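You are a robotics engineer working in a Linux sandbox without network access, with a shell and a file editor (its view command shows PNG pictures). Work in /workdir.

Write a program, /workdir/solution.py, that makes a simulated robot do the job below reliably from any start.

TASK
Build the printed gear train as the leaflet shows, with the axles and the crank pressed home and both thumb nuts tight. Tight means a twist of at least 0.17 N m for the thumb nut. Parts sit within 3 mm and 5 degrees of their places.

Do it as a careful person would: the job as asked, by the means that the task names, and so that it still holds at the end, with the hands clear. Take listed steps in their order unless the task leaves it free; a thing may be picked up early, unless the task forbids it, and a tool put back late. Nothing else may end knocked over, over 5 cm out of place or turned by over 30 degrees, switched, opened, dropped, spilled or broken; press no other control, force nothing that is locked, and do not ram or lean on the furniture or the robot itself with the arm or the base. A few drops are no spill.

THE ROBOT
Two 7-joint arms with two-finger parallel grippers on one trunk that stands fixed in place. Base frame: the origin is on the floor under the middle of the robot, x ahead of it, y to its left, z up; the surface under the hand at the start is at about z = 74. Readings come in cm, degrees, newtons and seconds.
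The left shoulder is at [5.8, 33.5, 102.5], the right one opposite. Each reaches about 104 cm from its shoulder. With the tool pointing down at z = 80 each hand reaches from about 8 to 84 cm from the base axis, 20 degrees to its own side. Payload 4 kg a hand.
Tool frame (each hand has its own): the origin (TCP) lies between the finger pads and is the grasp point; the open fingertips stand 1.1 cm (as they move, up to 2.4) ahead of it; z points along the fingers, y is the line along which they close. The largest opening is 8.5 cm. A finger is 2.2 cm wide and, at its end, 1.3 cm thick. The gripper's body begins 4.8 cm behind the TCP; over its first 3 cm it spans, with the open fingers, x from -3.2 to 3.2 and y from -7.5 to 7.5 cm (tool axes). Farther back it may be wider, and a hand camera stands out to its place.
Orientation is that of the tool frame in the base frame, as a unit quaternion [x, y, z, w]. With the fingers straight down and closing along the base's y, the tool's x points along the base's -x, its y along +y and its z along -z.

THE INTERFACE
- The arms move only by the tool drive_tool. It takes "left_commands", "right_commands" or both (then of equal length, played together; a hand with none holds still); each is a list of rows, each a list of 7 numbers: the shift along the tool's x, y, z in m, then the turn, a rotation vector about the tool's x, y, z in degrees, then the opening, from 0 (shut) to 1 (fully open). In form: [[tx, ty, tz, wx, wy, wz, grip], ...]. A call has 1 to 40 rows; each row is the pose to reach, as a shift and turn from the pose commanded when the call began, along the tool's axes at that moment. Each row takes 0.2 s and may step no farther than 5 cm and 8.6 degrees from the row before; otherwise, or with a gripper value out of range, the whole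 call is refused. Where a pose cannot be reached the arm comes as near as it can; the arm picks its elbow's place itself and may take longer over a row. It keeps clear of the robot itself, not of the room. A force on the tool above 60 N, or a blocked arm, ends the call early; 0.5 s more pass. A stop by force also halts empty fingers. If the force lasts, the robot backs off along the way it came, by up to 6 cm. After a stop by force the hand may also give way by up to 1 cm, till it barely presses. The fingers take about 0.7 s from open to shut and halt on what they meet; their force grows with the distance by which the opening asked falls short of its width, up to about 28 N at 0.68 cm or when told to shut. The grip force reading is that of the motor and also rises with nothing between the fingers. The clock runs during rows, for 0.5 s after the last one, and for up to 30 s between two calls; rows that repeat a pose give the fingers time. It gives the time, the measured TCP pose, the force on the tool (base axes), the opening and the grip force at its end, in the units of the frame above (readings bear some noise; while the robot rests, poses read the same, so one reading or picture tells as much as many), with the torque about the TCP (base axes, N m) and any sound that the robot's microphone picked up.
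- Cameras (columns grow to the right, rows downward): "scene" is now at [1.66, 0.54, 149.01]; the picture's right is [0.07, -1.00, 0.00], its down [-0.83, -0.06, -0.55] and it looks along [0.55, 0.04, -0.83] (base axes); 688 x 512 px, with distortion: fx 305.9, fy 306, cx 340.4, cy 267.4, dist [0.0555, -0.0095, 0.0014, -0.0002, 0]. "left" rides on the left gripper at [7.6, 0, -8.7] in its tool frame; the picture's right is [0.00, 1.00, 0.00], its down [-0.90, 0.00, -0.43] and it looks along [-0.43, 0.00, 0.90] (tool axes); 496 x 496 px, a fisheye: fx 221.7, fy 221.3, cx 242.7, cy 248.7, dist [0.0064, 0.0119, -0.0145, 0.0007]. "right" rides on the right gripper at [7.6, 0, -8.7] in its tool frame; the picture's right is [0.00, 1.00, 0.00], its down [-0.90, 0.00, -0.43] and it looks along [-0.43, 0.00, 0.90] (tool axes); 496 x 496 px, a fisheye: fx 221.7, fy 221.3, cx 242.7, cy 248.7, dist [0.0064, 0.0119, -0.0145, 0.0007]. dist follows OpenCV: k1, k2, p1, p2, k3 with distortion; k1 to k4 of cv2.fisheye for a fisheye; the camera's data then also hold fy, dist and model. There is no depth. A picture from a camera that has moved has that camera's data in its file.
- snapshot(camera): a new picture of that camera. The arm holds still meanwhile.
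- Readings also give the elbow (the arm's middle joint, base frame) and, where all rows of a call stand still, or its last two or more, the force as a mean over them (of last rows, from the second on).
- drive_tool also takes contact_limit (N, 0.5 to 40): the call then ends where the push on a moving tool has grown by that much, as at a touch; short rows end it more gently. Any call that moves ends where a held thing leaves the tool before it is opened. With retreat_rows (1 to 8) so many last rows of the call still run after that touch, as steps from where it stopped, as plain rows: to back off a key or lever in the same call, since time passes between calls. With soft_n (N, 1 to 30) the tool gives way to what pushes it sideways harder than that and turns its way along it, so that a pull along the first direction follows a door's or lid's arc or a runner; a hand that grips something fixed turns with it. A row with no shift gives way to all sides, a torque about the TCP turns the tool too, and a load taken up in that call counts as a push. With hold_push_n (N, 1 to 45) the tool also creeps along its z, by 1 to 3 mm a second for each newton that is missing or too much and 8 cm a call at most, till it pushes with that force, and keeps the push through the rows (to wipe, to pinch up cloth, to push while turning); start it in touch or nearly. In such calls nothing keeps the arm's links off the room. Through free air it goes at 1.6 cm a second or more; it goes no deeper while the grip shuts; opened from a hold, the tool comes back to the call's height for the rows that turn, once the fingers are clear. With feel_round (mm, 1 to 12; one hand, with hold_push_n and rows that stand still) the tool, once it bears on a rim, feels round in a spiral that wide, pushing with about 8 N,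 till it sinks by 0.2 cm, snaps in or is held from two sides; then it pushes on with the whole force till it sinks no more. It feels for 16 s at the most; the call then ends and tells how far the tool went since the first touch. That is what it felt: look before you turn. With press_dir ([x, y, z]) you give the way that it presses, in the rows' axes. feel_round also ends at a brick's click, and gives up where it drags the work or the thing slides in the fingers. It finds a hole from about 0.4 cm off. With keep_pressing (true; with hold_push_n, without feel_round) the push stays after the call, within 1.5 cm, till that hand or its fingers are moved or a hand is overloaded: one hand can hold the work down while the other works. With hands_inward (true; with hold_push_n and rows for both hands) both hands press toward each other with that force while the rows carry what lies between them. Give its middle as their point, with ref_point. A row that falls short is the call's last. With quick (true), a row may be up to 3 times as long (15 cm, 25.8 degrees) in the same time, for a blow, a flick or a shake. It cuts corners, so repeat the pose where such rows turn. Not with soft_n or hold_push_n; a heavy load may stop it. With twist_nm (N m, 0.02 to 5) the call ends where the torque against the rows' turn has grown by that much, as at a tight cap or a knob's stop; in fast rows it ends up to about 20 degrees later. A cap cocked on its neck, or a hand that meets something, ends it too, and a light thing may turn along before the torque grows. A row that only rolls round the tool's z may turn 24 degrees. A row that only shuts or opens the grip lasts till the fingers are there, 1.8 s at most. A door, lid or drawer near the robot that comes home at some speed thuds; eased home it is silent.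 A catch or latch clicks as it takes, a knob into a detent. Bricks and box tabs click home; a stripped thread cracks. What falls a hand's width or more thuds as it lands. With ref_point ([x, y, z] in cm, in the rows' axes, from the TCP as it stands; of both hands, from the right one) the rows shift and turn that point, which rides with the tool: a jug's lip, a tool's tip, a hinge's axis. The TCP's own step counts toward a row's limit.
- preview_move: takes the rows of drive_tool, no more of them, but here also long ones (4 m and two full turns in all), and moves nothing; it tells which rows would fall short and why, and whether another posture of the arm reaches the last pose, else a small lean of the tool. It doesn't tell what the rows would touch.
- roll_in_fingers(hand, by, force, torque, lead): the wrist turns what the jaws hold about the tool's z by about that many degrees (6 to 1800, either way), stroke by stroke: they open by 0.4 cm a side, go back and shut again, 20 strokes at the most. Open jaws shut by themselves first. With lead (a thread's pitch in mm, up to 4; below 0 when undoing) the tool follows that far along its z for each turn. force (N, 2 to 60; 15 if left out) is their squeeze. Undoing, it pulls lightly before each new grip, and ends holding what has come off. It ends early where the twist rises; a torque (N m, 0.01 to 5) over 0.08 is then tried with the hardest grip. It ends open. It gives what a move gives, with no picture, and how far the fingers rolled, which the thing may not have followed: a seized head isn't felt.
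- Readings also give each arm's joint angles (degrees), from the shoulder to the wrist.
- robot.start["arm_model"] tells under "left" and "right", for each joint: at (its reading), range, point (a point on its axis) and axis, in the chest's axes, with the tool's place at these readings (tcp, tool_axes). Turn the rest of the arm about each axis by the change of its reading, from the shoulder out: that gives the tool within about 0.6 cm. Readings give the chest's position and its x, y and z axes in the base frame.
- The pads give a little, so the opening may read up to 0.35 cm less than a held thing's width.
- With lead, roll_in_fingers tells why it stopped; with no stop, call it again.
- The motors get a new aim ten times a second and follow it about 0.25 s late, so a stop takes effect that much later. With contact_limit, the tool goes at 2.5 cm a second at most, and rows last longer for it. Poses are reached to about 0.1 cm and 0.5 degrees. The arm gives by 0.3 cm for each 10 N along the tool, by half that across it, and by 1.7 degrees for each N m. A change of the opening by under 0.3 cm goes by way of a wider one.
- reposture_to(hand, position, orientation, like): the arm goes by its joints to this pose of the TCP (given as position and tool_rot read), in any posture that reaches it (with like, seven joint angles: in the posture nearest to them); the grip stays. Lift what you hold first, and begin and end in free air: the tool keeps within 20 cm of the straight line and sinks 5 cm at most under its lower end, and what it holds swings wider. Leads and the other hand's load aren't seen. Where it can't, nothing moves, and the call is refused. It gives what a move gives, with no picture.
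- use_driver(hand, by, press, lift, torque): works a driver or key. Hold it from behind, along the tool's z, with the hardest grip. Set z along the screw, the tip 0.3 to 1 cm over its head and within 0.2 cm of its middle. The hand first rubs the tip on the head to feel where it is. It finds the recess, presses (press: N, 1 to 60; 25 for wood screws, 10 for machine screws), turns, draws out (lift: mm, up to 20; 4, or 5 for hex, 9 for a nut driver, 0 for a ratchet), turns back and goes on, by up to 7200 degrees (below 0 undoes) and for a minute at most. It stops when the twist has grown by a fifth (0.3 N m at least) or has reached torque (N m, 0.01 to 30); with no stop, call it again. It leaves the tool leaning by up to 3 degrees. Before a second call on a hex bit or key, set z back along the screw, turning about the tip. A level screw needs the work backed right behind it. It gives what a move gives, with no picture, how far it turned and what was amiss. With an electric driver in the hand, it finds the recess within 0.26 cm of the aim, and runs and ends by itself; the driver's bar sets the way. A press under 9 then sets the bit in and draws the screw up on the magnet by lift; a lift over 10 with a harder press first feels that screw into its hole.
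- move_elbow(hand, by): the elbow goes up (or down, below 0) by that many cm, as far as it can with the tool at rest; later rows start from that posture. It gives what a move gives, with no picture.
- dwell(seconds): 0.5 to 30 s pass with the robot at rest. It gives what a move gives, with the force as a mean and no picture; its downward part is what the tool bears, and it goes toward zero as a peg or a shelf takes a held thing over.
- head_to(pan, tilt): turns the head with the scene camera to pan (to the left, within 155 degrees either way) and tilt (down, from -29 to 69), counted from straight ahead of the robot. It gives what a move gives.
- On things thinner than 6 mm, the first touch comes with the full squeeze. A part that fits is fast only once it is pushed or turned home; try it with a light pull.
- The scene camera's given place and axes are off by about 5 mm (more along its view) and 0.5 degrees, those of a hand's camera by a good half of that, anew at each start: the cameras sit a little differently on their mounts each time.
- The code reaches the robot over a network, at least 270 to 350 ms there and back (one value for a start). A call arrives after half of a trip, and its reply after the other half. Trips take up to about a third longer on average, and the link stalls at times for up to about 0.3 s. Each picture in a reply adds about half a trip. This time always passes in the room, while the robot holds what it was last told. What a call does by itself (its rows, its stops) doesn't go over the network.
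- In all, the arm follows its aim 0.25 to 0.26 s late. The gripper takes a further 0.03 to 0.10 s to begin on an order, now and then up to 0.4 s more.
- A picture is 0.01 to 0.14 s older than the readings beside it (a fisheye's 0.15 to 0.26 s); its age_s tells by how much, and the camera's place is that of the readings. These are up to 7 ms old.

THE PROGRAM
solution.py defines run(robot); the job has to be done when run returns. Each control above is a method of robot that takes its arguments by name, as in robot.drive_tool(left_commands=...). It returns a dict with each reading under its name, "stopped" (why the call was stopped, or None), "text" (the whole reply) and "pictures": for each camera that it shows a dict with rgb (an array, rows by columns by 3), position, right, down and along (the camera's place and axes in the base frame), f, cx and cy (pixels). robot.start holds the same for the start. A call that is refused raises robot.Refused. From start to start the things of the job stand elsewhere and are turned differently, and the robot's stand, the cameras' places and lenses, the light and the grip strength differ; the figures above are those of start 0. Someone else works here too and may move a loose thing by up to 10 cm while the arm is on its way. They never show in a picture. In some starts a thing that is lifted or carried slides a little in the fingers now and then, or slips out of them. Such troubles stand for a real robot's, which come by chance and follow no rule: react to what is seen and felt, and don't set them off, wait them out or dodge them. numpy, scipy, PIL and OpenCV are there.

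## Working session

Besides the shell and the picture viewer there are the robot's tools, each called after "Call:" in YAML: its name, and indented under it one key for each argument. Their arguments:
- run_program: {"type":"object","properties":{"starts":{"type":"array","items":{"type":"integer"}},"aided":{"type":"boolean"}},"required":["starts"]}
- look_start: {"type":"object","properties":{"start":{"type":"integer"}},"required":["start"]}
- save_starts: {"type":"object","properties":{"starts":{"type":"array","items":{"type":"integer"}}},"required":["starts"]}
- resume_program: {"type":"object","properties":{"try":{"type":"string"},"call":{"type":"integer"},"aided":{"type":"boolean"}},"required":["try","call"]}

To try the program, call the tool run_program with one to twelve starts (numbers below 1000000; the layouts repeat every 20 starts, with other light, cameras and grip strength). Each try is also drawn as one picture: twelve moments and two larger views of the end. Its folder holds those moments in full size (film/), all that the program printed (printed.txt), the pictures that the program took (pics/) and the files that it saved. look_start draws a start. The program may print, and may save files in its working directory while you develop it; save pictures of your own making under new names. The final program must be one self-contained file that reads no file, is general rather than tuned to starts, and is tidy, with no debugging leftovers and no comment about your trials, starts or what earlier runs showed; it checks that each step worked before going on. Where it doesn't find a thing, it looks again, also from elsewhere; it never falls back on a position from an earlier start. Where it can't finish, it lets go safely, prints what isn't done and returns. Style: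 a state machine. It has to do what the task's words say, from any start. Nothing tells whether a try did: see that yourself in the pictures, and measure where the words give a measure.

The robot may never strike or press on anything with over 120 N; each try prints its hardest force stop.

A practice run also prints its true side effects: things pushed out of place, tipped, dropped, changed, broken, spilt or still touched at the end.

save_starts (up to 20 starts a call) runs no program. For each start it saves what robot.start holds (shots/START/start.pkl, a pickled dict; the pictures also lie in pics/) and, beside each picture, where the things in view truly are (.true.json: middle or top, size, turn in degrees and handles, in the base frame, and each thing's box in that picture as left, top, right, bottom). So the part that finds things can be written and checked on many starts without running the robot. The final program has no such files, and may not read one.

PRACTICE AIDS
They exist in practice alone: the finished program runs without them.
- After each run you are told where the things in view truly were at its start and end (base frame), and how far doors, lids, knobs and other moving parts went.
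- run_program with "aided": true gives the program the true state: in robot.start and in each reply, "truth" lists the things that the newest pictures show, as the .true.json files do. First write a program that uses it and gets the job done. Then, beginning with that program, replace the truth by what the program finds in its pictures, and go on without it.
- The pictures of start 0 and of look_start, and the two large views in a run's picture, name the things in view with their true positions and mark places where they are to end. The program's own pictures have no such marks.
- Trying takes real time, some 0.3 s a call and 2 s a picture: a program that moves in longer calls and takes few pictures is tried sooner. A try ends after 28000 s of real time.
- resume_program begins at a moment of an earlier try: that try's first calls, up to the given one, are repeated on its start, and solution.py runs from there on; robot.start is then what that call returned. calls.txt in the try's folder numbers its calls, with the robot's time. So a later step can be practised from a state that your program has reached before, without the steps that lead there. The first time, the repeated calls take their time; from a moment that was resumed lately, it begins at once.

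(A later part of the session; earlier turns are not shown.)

```bash
cd /workdir && cat src/70_job.py
```

```text
NUT_TORQUE, TIGHT = 0.25, 0.17
PATIENCE = 14


class Job:
    """The state machine. Each state is a method that returns the next state."""

    def __init__(self, robot):
        self.bench, self.faults = Bench(), (Trouble, robot.Refused, ValueError, cv2.error)
        self.hands = [Hand(robot, "left"), Hand(robot, "right")]
        self.hand, self.calibrated = self.hands[0], False
        self.part = self.grasp = self.held = self.goal = self.trouble = None
        self.tried, self.setbacks, self.surveys, self.drags = [], 0, 0, 0

    def run(self):
        state = self.prepare
        while state:
            try:
                state = state()
            except self.faults as trouble:
                state = self.note(trouble)

    def note(self, trouble):
        print(f"Setback: {trouble}.")
        self.trouble, self.setbacks = trouble, self.setbacks + 1
        return self.recover if self.setbacks <= PATIENCE else self.give_up

    # Moving and looking

    def planner(self):
        return Planner(self.bench, self.hands, self.part)

    def go(self, goal):
        if self.hand.flipped and not self.hand.holding:
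            self.unwind()
        self.hand.travel(self.planner().way(self.hand, goal, self.held if self.hand.holding else None))

    def rise(self, level=TRAVEL):
        if self.hand.aim[2] < level - 0.3:
            self.hand.shift(UP * (level - self.hand.aim[2]), 1.5)

    def unwind(self):
        """Brings the arm back to its usual posture, well above the table."""
        if self.hand.flipped:
            self.hand.beyond_reach.clear()
        with suppress(OutOfReach):
            self.rise(TRAVEL + 11)
        self.hand.take_posture()

    def park(self, hand):
        self.hand = hand
        if np.linalg.norm(hand.aim - hand.parking.p) > 2:
            with suppress(OutOfReach):
                self.go(hand.parking)
            if np.abs(hand.reading("joint angles") - hand.PARKED_JOINTS).max() > 20:
                self.unwind()

    def use(self, hand):
        self.park(self.hands[1 - self.hands.index(hand)])
        self.hand = hand

    def look_from(self, poses):
        """A picture from the first of the poses that the hand can get to, in a list; empty if there is none."""
        hand, planner = self.hand, self.planner()
        for pose in poses:
            if hand.strain(pose) + 9 * planner.crowding(pose, hand.opening) < 9:
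                try:
                    self.go(pose)
                except OutOfReach:
                    hand.adopt()
                return [hand.look()]
        return []

    def look_down_on(self, point, beyond=0.0):
        """A picture from as nearly over the point as the hand can get, or from a little short of it."""
        rotation = self.grasp.tool.r
        yaw = self.hand.split(rotation)[1]
        choices = [[facing(yaw), rotation], *([facing(yaw + turn), facing(yaw - turn)] for turn in (45, 90, 135, 180))]
        views = self.look_from(Pose(at(point - share * r.apply(CAMERA_IN_TOOL + [beyond, 0, 0]), TRAVEL + lift), r)
                               for shares in ((1, 0.7, 0.4), (0,)) for rotations in choices
                               for lift in (0, 5) for share in shares for r in rotations)
        if not views:
            raise Absent(f"the {self.part.name} cannot be looked at")
        return views

    def look_around(self, point):
        """Slanting pictures of a point from as many sides as the hand can get to."""
        hand, views = self.hand, []
        yaws = hand.side * np.arange(10, 290, 90)
        hand.opening = hand.FULL_OPENING
        for yaw in yaws if hand.side * hand.split(hand.turn)[1] < 145 else yaws[::-1]:
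            rotations = [facing(yaw, pitch) for pitch in (15, 0, -15)]
            views += self.look_from(Pose(at(point + r.apply([2, 0, -7]), TRAVEL + lift), r)
                                    for lift in (0, 3) for r in rotations)
        return views

    def look_with_both(self, poses_of):
        views = []
        for hand in sorted(self.hands, key=lambda hand: hand is not self.hand):
            self.use(hand)
            hand.opening = hand.FULL_OPENING
            for pose in poses_of(hand):
                views += self.look_from([pose])
        return views

    def plan(self):
        planner = self.planner()
        self.grasp = planner.best_grasp(self.part.pose, self.tried)
        if self.grasp is None:
            raise Absent(f"no hand reaches the {self.part.name}")
        self.grasp.direct &= self.part is self.bench.due()
        self.use(self.grasp.hand)
        self.hand.opening = planner.opening_for(self.grasp.tool, self.grasp.hold)[1]

    def hover(self):
        """Holds the open fingers just over the part."""
        tool, part = self.grasp.tool, self.part
        clearance = part.pose(part.points)[:, 2].max() + 1.2 - tool(gripper_points(round(self.hand.opening, 1)))[:, 2].min()
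        pose = Pose(tool.p + UP * clearance, tool.r)
        if np.linalg.norm(pose.p - self.hand.aim) > 0.5 or (pose.r * self.hand.turn.inv()).magnitude() > 0.05:
            self.go(pose)
        return pose

    def close_on(self, tool):
        """Lowers the open fingers to this pose and grips the part."""
        hand, width = self.hand, self.grasp.hold.width
        stopped = hand.follow([(Pose(tool.p + 0.5 * UP, tool.r), 0.5), (tool, 0.2)], contact_limit=4)
        if stopped and hand.position[2] > tool.p[2] + 0.3:
            raise Lost(f"the fingers met something beside the {self.part.name}")
        hand.set_opening(max(0.0, width - 0.9))
        if abs(hand.width - width) > 0.35:
            raise Lost(f"the fingers did not close on the {self.part.name}")
        hand.opening, hand.holding, self.part.handled = 0.0, True, True

    def lift_clear(self):
        """Lifts the held part a little, or off the post that it is on, without tugging. Returns whether it came."""
        hand, points = self.hand, self.hand.pose(self.held(self.part.points))
        planner = self.planner()
        level = hand.aim[2] + np.clip(planner.overlap(planner.near, points) + 0.4, 1.3, 6.5)
        for _ in range(3):
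            if not hand.shift(UP * (level - hand.aim[2]), 0.4, contact_limit=6):
                return True
        return False

    def let_go(self):
        self.hand.set_opening(self.grasp.hold.width + 1.1)
        self.rise(TRAVEL + 2.5 * (self.part.kind == "crank"))

    def raised(self, by, turn=0.0, aside=(0, 0)):
        """The tool's pose with the part so far above its seat, turned about its axis and shifted aside."""
        seat = self.bench.base * self.part.seat
        return seat * Pose(at(aside, by), spin(turn)) * seat.inverse() * self.goal

    def gap(self):
        """How far the held part still is from its seat."""
        return float(self.hand.position[2] - self.goal.p[2])

    def mouth(self):
        """How far the part is from its seat when it meets its post."""
        return self.part.entry - self.part.seat.p[2]

    def slide(self, stages, limit, turn=0.0):
        """Moves the part along its post through (level, cm a row) stages, giving way to the post's sideways push.

        Returns why it stopped, or None."""
        hand = self.hand
        self.goal = Pose(at(hand.position + 0.02 * hand.force, self.goal.p[2]), self.goal.r)
        return hand.follow([(self.raised(level, turn), pace) for level, pace in stages], contact_limit=limit)

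    def stir(self, top, bottom, radius, turn=0.0):
        """Lowers the part a little in a widening spiral, so that posts find their holes."""
        share, angle = np.arange(1, 41) / 40, np.arange(40) * np.pi / 4
        width = np.minimum(np.minimum(1.0, 1.15 * share), 8 * (1 - share))
        levels, turns = top + (bottom - top) * share, turn * width * np.sin(0.37 * angle)
        offsets = radius * width[:, None] * np.column_stack([np.cos(angle), np.sin(angle)])
        self.hand.play([self.raised(*step) for step in zip(levels, turns, offsets)])

    # Finding and taking

    def prepare(self):
        for hand in self.hands:
            hand.take_posture()
        return self.survey

    def survey(self):
        """Looks over the whole table and finds the base, the rack and the parts that are still loose."""
        bench, part, aside = self.bench, self.part, (0, 5, -5)[self.surveys % 3]
        self.surveys += 1

        def row(hand, x):
            return [Pose((x, hand.side * (y - aside), 96), facing(hand.side * 20, 8)) for y in (35, 12)]

        def round_base(hand):
            turns = [(hand.side * yaw, pitch) for yaw, pitch in ((20, 22), (20, 0), (110, 0), (200, 0), (200, -22))]
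            for yaw, pitch in turns[1::2] if self.calibrated else turns:
                camera, rotation = bench.base.p + facing(yaw).apply([0.3 * pitch, 0, 0]), facing(yaw, pitch)
                yield Pose(at(camera - rotation.apply(CAMERA_IN_TOOL), 89), rotation)

        views = []
        if part and part.handled:
            part.trail = [part.pose(part.middle)] + part.trail[-3:] if part.pose else part.trail[1:] + part.trail[:1]
            views += self.look_around(part.trail[0])
        views += self.look_with_both(lambda hand: row(hand, 45))
        guess = bench.find_base(views)
        bench.base = bench.base or guess
        views += self.look_with_both(lambda hand: row(hand, min(bench.base.p[0] + 21, 68)) + [*round_base(hand)])
        if not self.calibrated:
            base, agreeing = calibrate(self.hands, views, bench.BASE_RIM, bench.base)
            bench.base, self.calibrated = Pose(at(base.p, TABLE), base.r), agreeing > 0.75
            if not self.calibrated:
                bench.base = None
                raise Lost("the pictures of the base do not agree")
        bench.follow_base(views, [guess * Pose((along, 0, 0)) for along in (0, -1.5, 1.5)])
        bench.find_loose(views)
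        return self.choose

    def choose(self):
        """Takes the next step of the leaflet."""
        part = self.bench.due()
        if part is None:
            return self.finish
        if part is not self.part:
            self.part, self.tried, self.setbacks = part, [], 0
        if part.entered:
            return self.resume
        if part.pose is None:
            raise Lost(f"the {part.name} is nowhere to be seen")
        return self.find

    def find(self):
        """Looks at the part from close by to learn exactly how it stands."""
        part = self.part
        self.plan()
        if part.kind == "bridge":
            return self.find_bridge
        if part.kind == "axle":
            return self.find_axle if part.pose.tilt < 4 else self.find_fallen_axle
        standing = part.pose.tilt < 4 and abs(part.pose.p[2] - TABLE) < 0.1
        return self.find_standing if standing and not self.tried else self.inspect

    def find_axle(self):
        part = self.part
        top = part.pose(2 * part.middle)
        tops = axle_tops(self.look_down_on(top, 1.5), top, 1.5)
        if not tops:
            part.handled = True
            raise Lost(f"{part.name} does not stand where it was")
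        part.pose = Pose(tops[0][0] - 2 * part.middle)
        return self.pick

    def find_fallen_axle(self):
        part = self.part
        point = part.pose(part.middle)
        found = self.bench.stray_axles(part, self.look_down_on(point) + self.look_around(point), point, 4.5)
        pose, score = max(found, key=lambda match: match[1], default=(None, 0.0))
        if score < 0.52:
            raise Absent(f"{part.name} does not lie where it was taken to be")
        part.pose = pose
        return self.find if pose.tilt < 4 else self.pick

    def find_bridge(self):
        part = self.part
        views = self.look_down_on(part.pose([4, 0, 0])) + self.look_down_on(part.pose([AXLE_X[0], 0, 0]))
        part.pose = self.bench.measure_bridge(views + (self.look_around(part.pose.p) if part.handled else []), part.pose)
        return self.pick

    def find_standing(self):
        bench, part = self.bench, self.part
        views = self.look_down_on(part.pose(part.middle))
        pose, overlap = bench.match(part, views, part.pose(part.middle))
        if overlap < 0.45:
            raise Absent(f"the {part.name} is not where it was")
        part.pose = pose
        if overlap < 0.75 or pose.tilt > 4:
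            return self.inspect
        self.plan()
        self.hover()
        views.append(self.hand.look())
        sliding = [X, Y] if part.round else [X, Y, YAW]
        free, overlaps = fit_outline(views, part, pose, sliding + [Z], reach=0.3)
        if overlaps[1] < 0.3:
            self.tried.append(self.grasp)
            raise Lost(f"the {part.name} has moved")
        if min(overlaps) < 0.75 or abs(free.p[2] - TABLE) > 0.25:
            return self.inspect
        part.pose = fit_outline(views, part, pose, sliding, reach=0.2)[0]
        return self.pick

    def inspect(self):
        """Looks from all sides at a part that may lie, lean, or sit on its post."""
        bench, part = self.bench, self.part
        point = part.pose(part.middle)
        pose, overlap = bench.examine(part, self.look_down_on(point) + self.look_around(point), point)
        offset = pose(part.middle) - (bench.base * part.seat)(part.middle)
        on_post = np.linalg.norm(offset[:2]) < 0.45 and min(pose.tilt, 180 - pose.tilt * part.reversible) < 15
        if overlap < (0.45 if on_post else 0.62 if part.handled and np.linalg.norm(offset) < 18 else 0.72):
            raise Absent(f"the {part.name} is not where it was taken to be")
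        part.pose, driven = pose, part.kind in ("nut", "crank")
        part.fitted = on_post and abs(offset[2]) < (0.8 if part.kind == "spacer" else 0.42) and (part.felt_home or not driven)
        part.entered = on_post and driven and not part.fitted and offset[2] < self.mouth() - 0.3
        return self.choose if part.entered or part.fitted else self.pick

    def pick(self):
        """Grips and lifts the part, unless room has to be made first."""
        self.plan()
        hand, part, grasp, planner = self.hand, self.part, self.grasp, self.planner()
        obstacle = planner.obstacle(grasp)
        if obstacle:
            self.part, self.tried, obstacle.put_aside = obstacle, [], True
            return self.find
        if self.drags < 3 and planner.drag(grasp):
            return self.drag
        self.tried.append(grasp)
        part.trail, part.felt_home = [part.pose(part.middle), (self.bench.base * part.seat)(part.middle)], False
        hand.settle(self.hover(), 0.13)
        self.close_on(grasp.tool)
        self.held = hand.pose.inverse() * grasp.tool * grasp.held
        self.held = Pose(self.held.p * [1, 0, 1] + grasp.held.p * [0, 1, 0], grasp.held.r)
        if not self.lift_clear():
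            hand.holding = False
            raise Lost(f"the {part.name} does not come free")
        return self.offer if grasp.direct else self.set_down

    def drag(self):
        """Slides the part with the closed fingertips to where there is room to grip it."""
        hand, tool, by = self.planner().drag(self.grasp)
        self.drags += 1
        self.use(hand)
        hand.opening = 0.0
        self.go(Pose(tool.p + 1.5 * UP, tool.r))
        hand.follow([(Pose(tool.p - 0.5 * UP, tool.r), 0.15)], contact_limit=2)
        hand.shift(by, 0.3, hold_push_n=4)
        self.rise()
        self.part.pose, self.part.handled = Pose(self.part.pose.p + by, self.part.pose.r), True
        return self.survey

    def set_down(self):
        """Stands the part on a free place, from where it can be taken in a better way."""
        hand, part = self.hand, self.part
        pose = self.planner().rest_for(self.grasp, self.held)
        tool = pose * self.held.inverse()
        self.go(Pose(tool.p + part.leeway * UP, tool.r))
        hand.follow([(Pose(tool.p - 0.8 * UP, tool.r), 0.1)], contact_limit=2)
        place = hand.pose(self.held(part.middle))
        part.pose = part.resting(place, spin(pose.yaw) if self.grasp.rights else pose.r)
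        self.tried = [self.grasp] * (self.grasp.tilt_left > 1)
        self.let_go()
        return self.survey if self.grasp.direct else self.choose

    # Fitting

    def offer(self):
        """Carries the part to the base, measures both once more, and holds it just over its place."""
        bench, hand, part = self.bench, self.hand, self.part
        self.goal = self.planner().over_seat(hand, self.held)[1]
        self.go(self.raised(self.mouth() + part.leeway))
        if abs(hand.width - self.grasp.hold.width) > 0.35:
            raise Slid(f"the {part.name} has turned in the fingers")
        view = hand.look()
        self.held = bench.in_hand(part, view, self.held)
        bench.follow_base([view.without([(view.tool * self.held)(solid) for solid in part.solids])])
        self.goal = self.planner().over_seat(hand, self.held)[1]
        if hand.follow([(self.raised(self.mouth() + 0.5), 0.22)], contact_limit=4) and self.gap() > self.mouth() + 0.55:
            raise Slid(f"the {part.name} has slid down in the fingers")
        hand.settle(self.raised(self.mouth() + 0.5))
        return self.lay_bridge if part.kind == "bridge" else self.enter

    def enter(self):
        """Lowers the part onto its post or into its hole, feeling for the way if it lands on the rim."""
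        hand, part, mouth = self.hand, self.part, self.mouth()
        hand.follow([(self.raised(0.3 if part.kind == "nut" else mouth - 0.45), 0.1)], contact_limit=2.5)
        if part.pressed or self.gap() > mouth - 0.33:
            hand.stay(4, hold_push_n=17 if part.pressed else 3 if part.kind == "gear" else 5, feel_round=4)
        if self.gap() > mouth - 0.33 and not hand.snapped:
            raise Trouble(f"the {part.name} does not go in")
        part.entered = part.pressed or part.kind == "nut"
        if part.pressed:
            return self.check if hand.snapped and abs(self.gap()) < 0.3 else self.press
        return self.screw if part.kind == "nut" else self.lower

    def lower(self):
        """Slides the part down its post. A gear that lands on teeth is lifted and turned a little."""
        gear, turn = self.part.kind == "gear", 0.0
        above = 1.15 if gear else 0.5
        for _ in range(3):
            if self.gap() > above + 0.1 and self.slide([(above, 0.35)], 5):
                self.stir(self.gap() - 0.05, self.gap() - 0.2, 0.14)
        for next_turn in (9.0, 4.5, -4.5, 6.7, 2.2, -2.2, -6.7, 0.0):
            if self.gap() > 0.12:
                self.slide([stage for stage in ((0.6, 0.07), (-0.2, 0.13)) if stage[0] < self.gap()], 2.8, turn)
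            if not gear or not 0.35 < self.gap() < 1.5:
                break
            if all(self.slide([(1.25, 0.1)], 4.5, turn) for _ in range(2)) and self.gap() < 1.0:
                break
            self.hand.follow([(self.raised(1.25, next_turn), 0.3)])
            turn = next_turn
        return self.check

    def lay_bridge(self):
        """Works the bridge over the studs and the pinion, and then over the axles."""
        hand, mouth = self.hand, self.mouth()
        hand.follow([(self.raised(mouth - 0.4), 0.05)], contact_limit=2)
        level = min(self.gap(), mouth + 0.15)
        for attempt in range(4):
            self.stir(level - 0.1 - 0.05 * attempt, level - 0.3 - 0.05 * attempt, 0.2 + 0.06 * attempt, 0.3 * attempt)
            hand.follow([(self.raised(level - 0.5), 0.05)])
            hand.stay(3)
            if np.linalg.norm(hand.moment[:2]) < 0.12 and hand.force[2] < 1.5:
                break
        hand.follow([(self.raised(-0.2), 0.08)], contact_limit=3)
        for attempt in range(6):
            if self.gap() < 0.42:
                break
            level, push = self.gap(), 0.08 * (attempt % 3)
            self.stir(level - 0.1 - push, level - 0.3 - push, 0.22 + 0.02 * attempt)
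            if self.gap() > level - 0.3:
                hand.follow([(self.raised(level + 0.3), 0.1)])
            hand.follow([(self.raised(-0.2), 0.08)], contact_limit=3)
        if self.gap() >= 0.42:
            raise Trouble("the bridge does not go down over the axles")
        return self.check

    def resume(self):
        """Goes back to a part that is on its place but not home yet."""
        part = self.part
        part.pose = self.bench.base * part.seat
        self.plan()
        self.goal = self.grasp.tool
        self.hover()
        if part.kind != "nut":
            return self.press
        part.entered = False
        self.close_on(self.raised(0.2))
        part.entered = True
        return self.screw

    def press(self):
        """Presses a part that has entered home with the closed fingertips."""
        hand, part = self.hand, self.part
        top = self.bench.base(part.seat.p + UP * part.painted[0][:, 2].max()) + UP * tip_length(0)
        self.let_go()
        hand.set_opening(0)
        hand.follow([(Pose(top + 1.8 * UP, hand.turn), 0.6)], contact_limit=4)
        hand.follow([(Pose(top - 0.3 * UP, hand.turn), 0.15)], contact_limit=3)
        hand.stay(8, hold_push_n=30)
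        short = hand.position[2] - top[2]
        self.rise(TRAVEL + 2.5)
        if abs(short) > 0.25:
            part.entered = short > 0 and self.setbacks % 3 < 2
            raise Trouble(f"the {part.name} does not go home")
        return self.check

    def screw(self):
        """Runs the thumb nut down its stud till it bears."""
        hand = self.hand
        for _ in range(8):
            if not hand.holding:
                hand.follow([(self.raised(0.2), 0.2)], contact_limit=4)
            stopped = hand.roll(720, NUT_TORQUE)
            if stopped and ("torque" in stopped or "too hard" in stopped):
                return self.tighten
            if stopped:
                break
        self.part.pose, self.part.entered = self.bench.base * self.part.seat, False
        raise Misplaced(f"the {self.part.name} does not run down")

    def tighten(self):
        """Turns the nut on with the hardest grip and measures the twist that it bears."""
        hand, twists = self.hand, []
        for _ in range(3):
            hand.follow([(self.raised(0.1), 0.2)], contact_limit=4)
            hand.set_opening(0)
            for _ in range(9):
                hand.play([Pose(hand.aim, spin(-turn) * hand.turn) for turn in np.linspace(1.75, 7.0, 4)])
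                twists.append(hand.moment[2])
                if len(twists) > 5 and sorted(twists)[-3] > TIGHT and np.mean(twists[-6:]) > 0.6 * TIGHT:
                    print(f"The {self.part.name} bears a twist of {sorted(twists)[-3]:.2f} N m.")
                    return self.check
            hand.set_opening(3.5)
        raise Trouble(f"the {self.part.name} does not come tight")

    def check(self):
        """Lets go and looks whether the part sits on its seat."""
        bench, hand, part = self.bench, self.hand, self.part
        self.let_go()
        part.pose, part.felt_home = bench.base * part.seat, part.entered
        if part.kind == "nut":
            hand.follow([(Pose(hand.aim, self.goal.r), 1.0)])
        if part.kind != "axle":
            view = hand.look()
            with suppress(Lost):
                bench.follow_base([view.without([part.pose(solid) for solid in part.solids])])
            if not bench.is_seated(part, view):
                raise Misplaced(f"the {part.name} is not on its seat")
        part.entered, part.fitted = False, True
        for axle in bench.of_kind("axle")[1:]:
            if hand.tugged and axle is not part and axle.seat.p[0] == part.seat.p[0] and part.entry == AXLE_TOP:
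                axle.fitted, axle.entered = False, True
        hand.tugged = False
        return self.choose

    # Setbacks and the end

    def recover(self):
        """Draws the hand back and decides where to go on."""
        hand, part, trouble = self.hand, self.part, self.trouble
        if hand.holding:
            if self.lift_clear() and isinstance(trouble, OutOfReach):
                self.unwind()
            retry = self.grasp.direct and self.setbacks % 3 and not isinstance(trouble, (Slid, Lost))
            return self.offer if retry else self.set_down
        if isinstance(trouble, Absent) or type(trouble) is Lost and part and part.kind == "axle" and part.pose:
            self.bench.dismissed.append((part.kind, part.pose(part.middle)))
        if isinstance(trouble, Absent):
            part.pose = None
        if isinstance(trouble, Slipped):
            part.pose, part.entered = part.resting(hand.position, part.pose.r), False
        else:
            hand.set_opening(max(hand.width, self.grasp.hold.width if self.grasp else 0) + 1.1)
        self.rise()
        return self.inspect if isinstance(trouble, Misplaced) and part.kind != "bridge" else self.survey

    def leave_here(self):
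        self.hand.shift(UP * (TABLE - self.hand.aim[2]), 0.3, contact_limit=2)
        self.let_go()

    def clear_hands(self):
        for hand in sorted(self.hands, key=lambda hand: hand is not self.hand):
            with suppress(*self.faults):
                self.park(hand)

    def give_up(self):
        """Puts down what is held, clears the hands and tells what is left to do."""
        for step in (self.set_down, self.unwind, self.set_down, self.leave_here):
            if self.hand.holding:
                with suppress(*self.faults):
                    step()
        self.clear_hands()
        print("Not done:", ", ".join(part.name for part in self.bench.parts if not part.fitted))

    def finish(self):
        self.clear_hands()
        print("The gear train is built.")


def run(robot):
    Job(robot).run()
```

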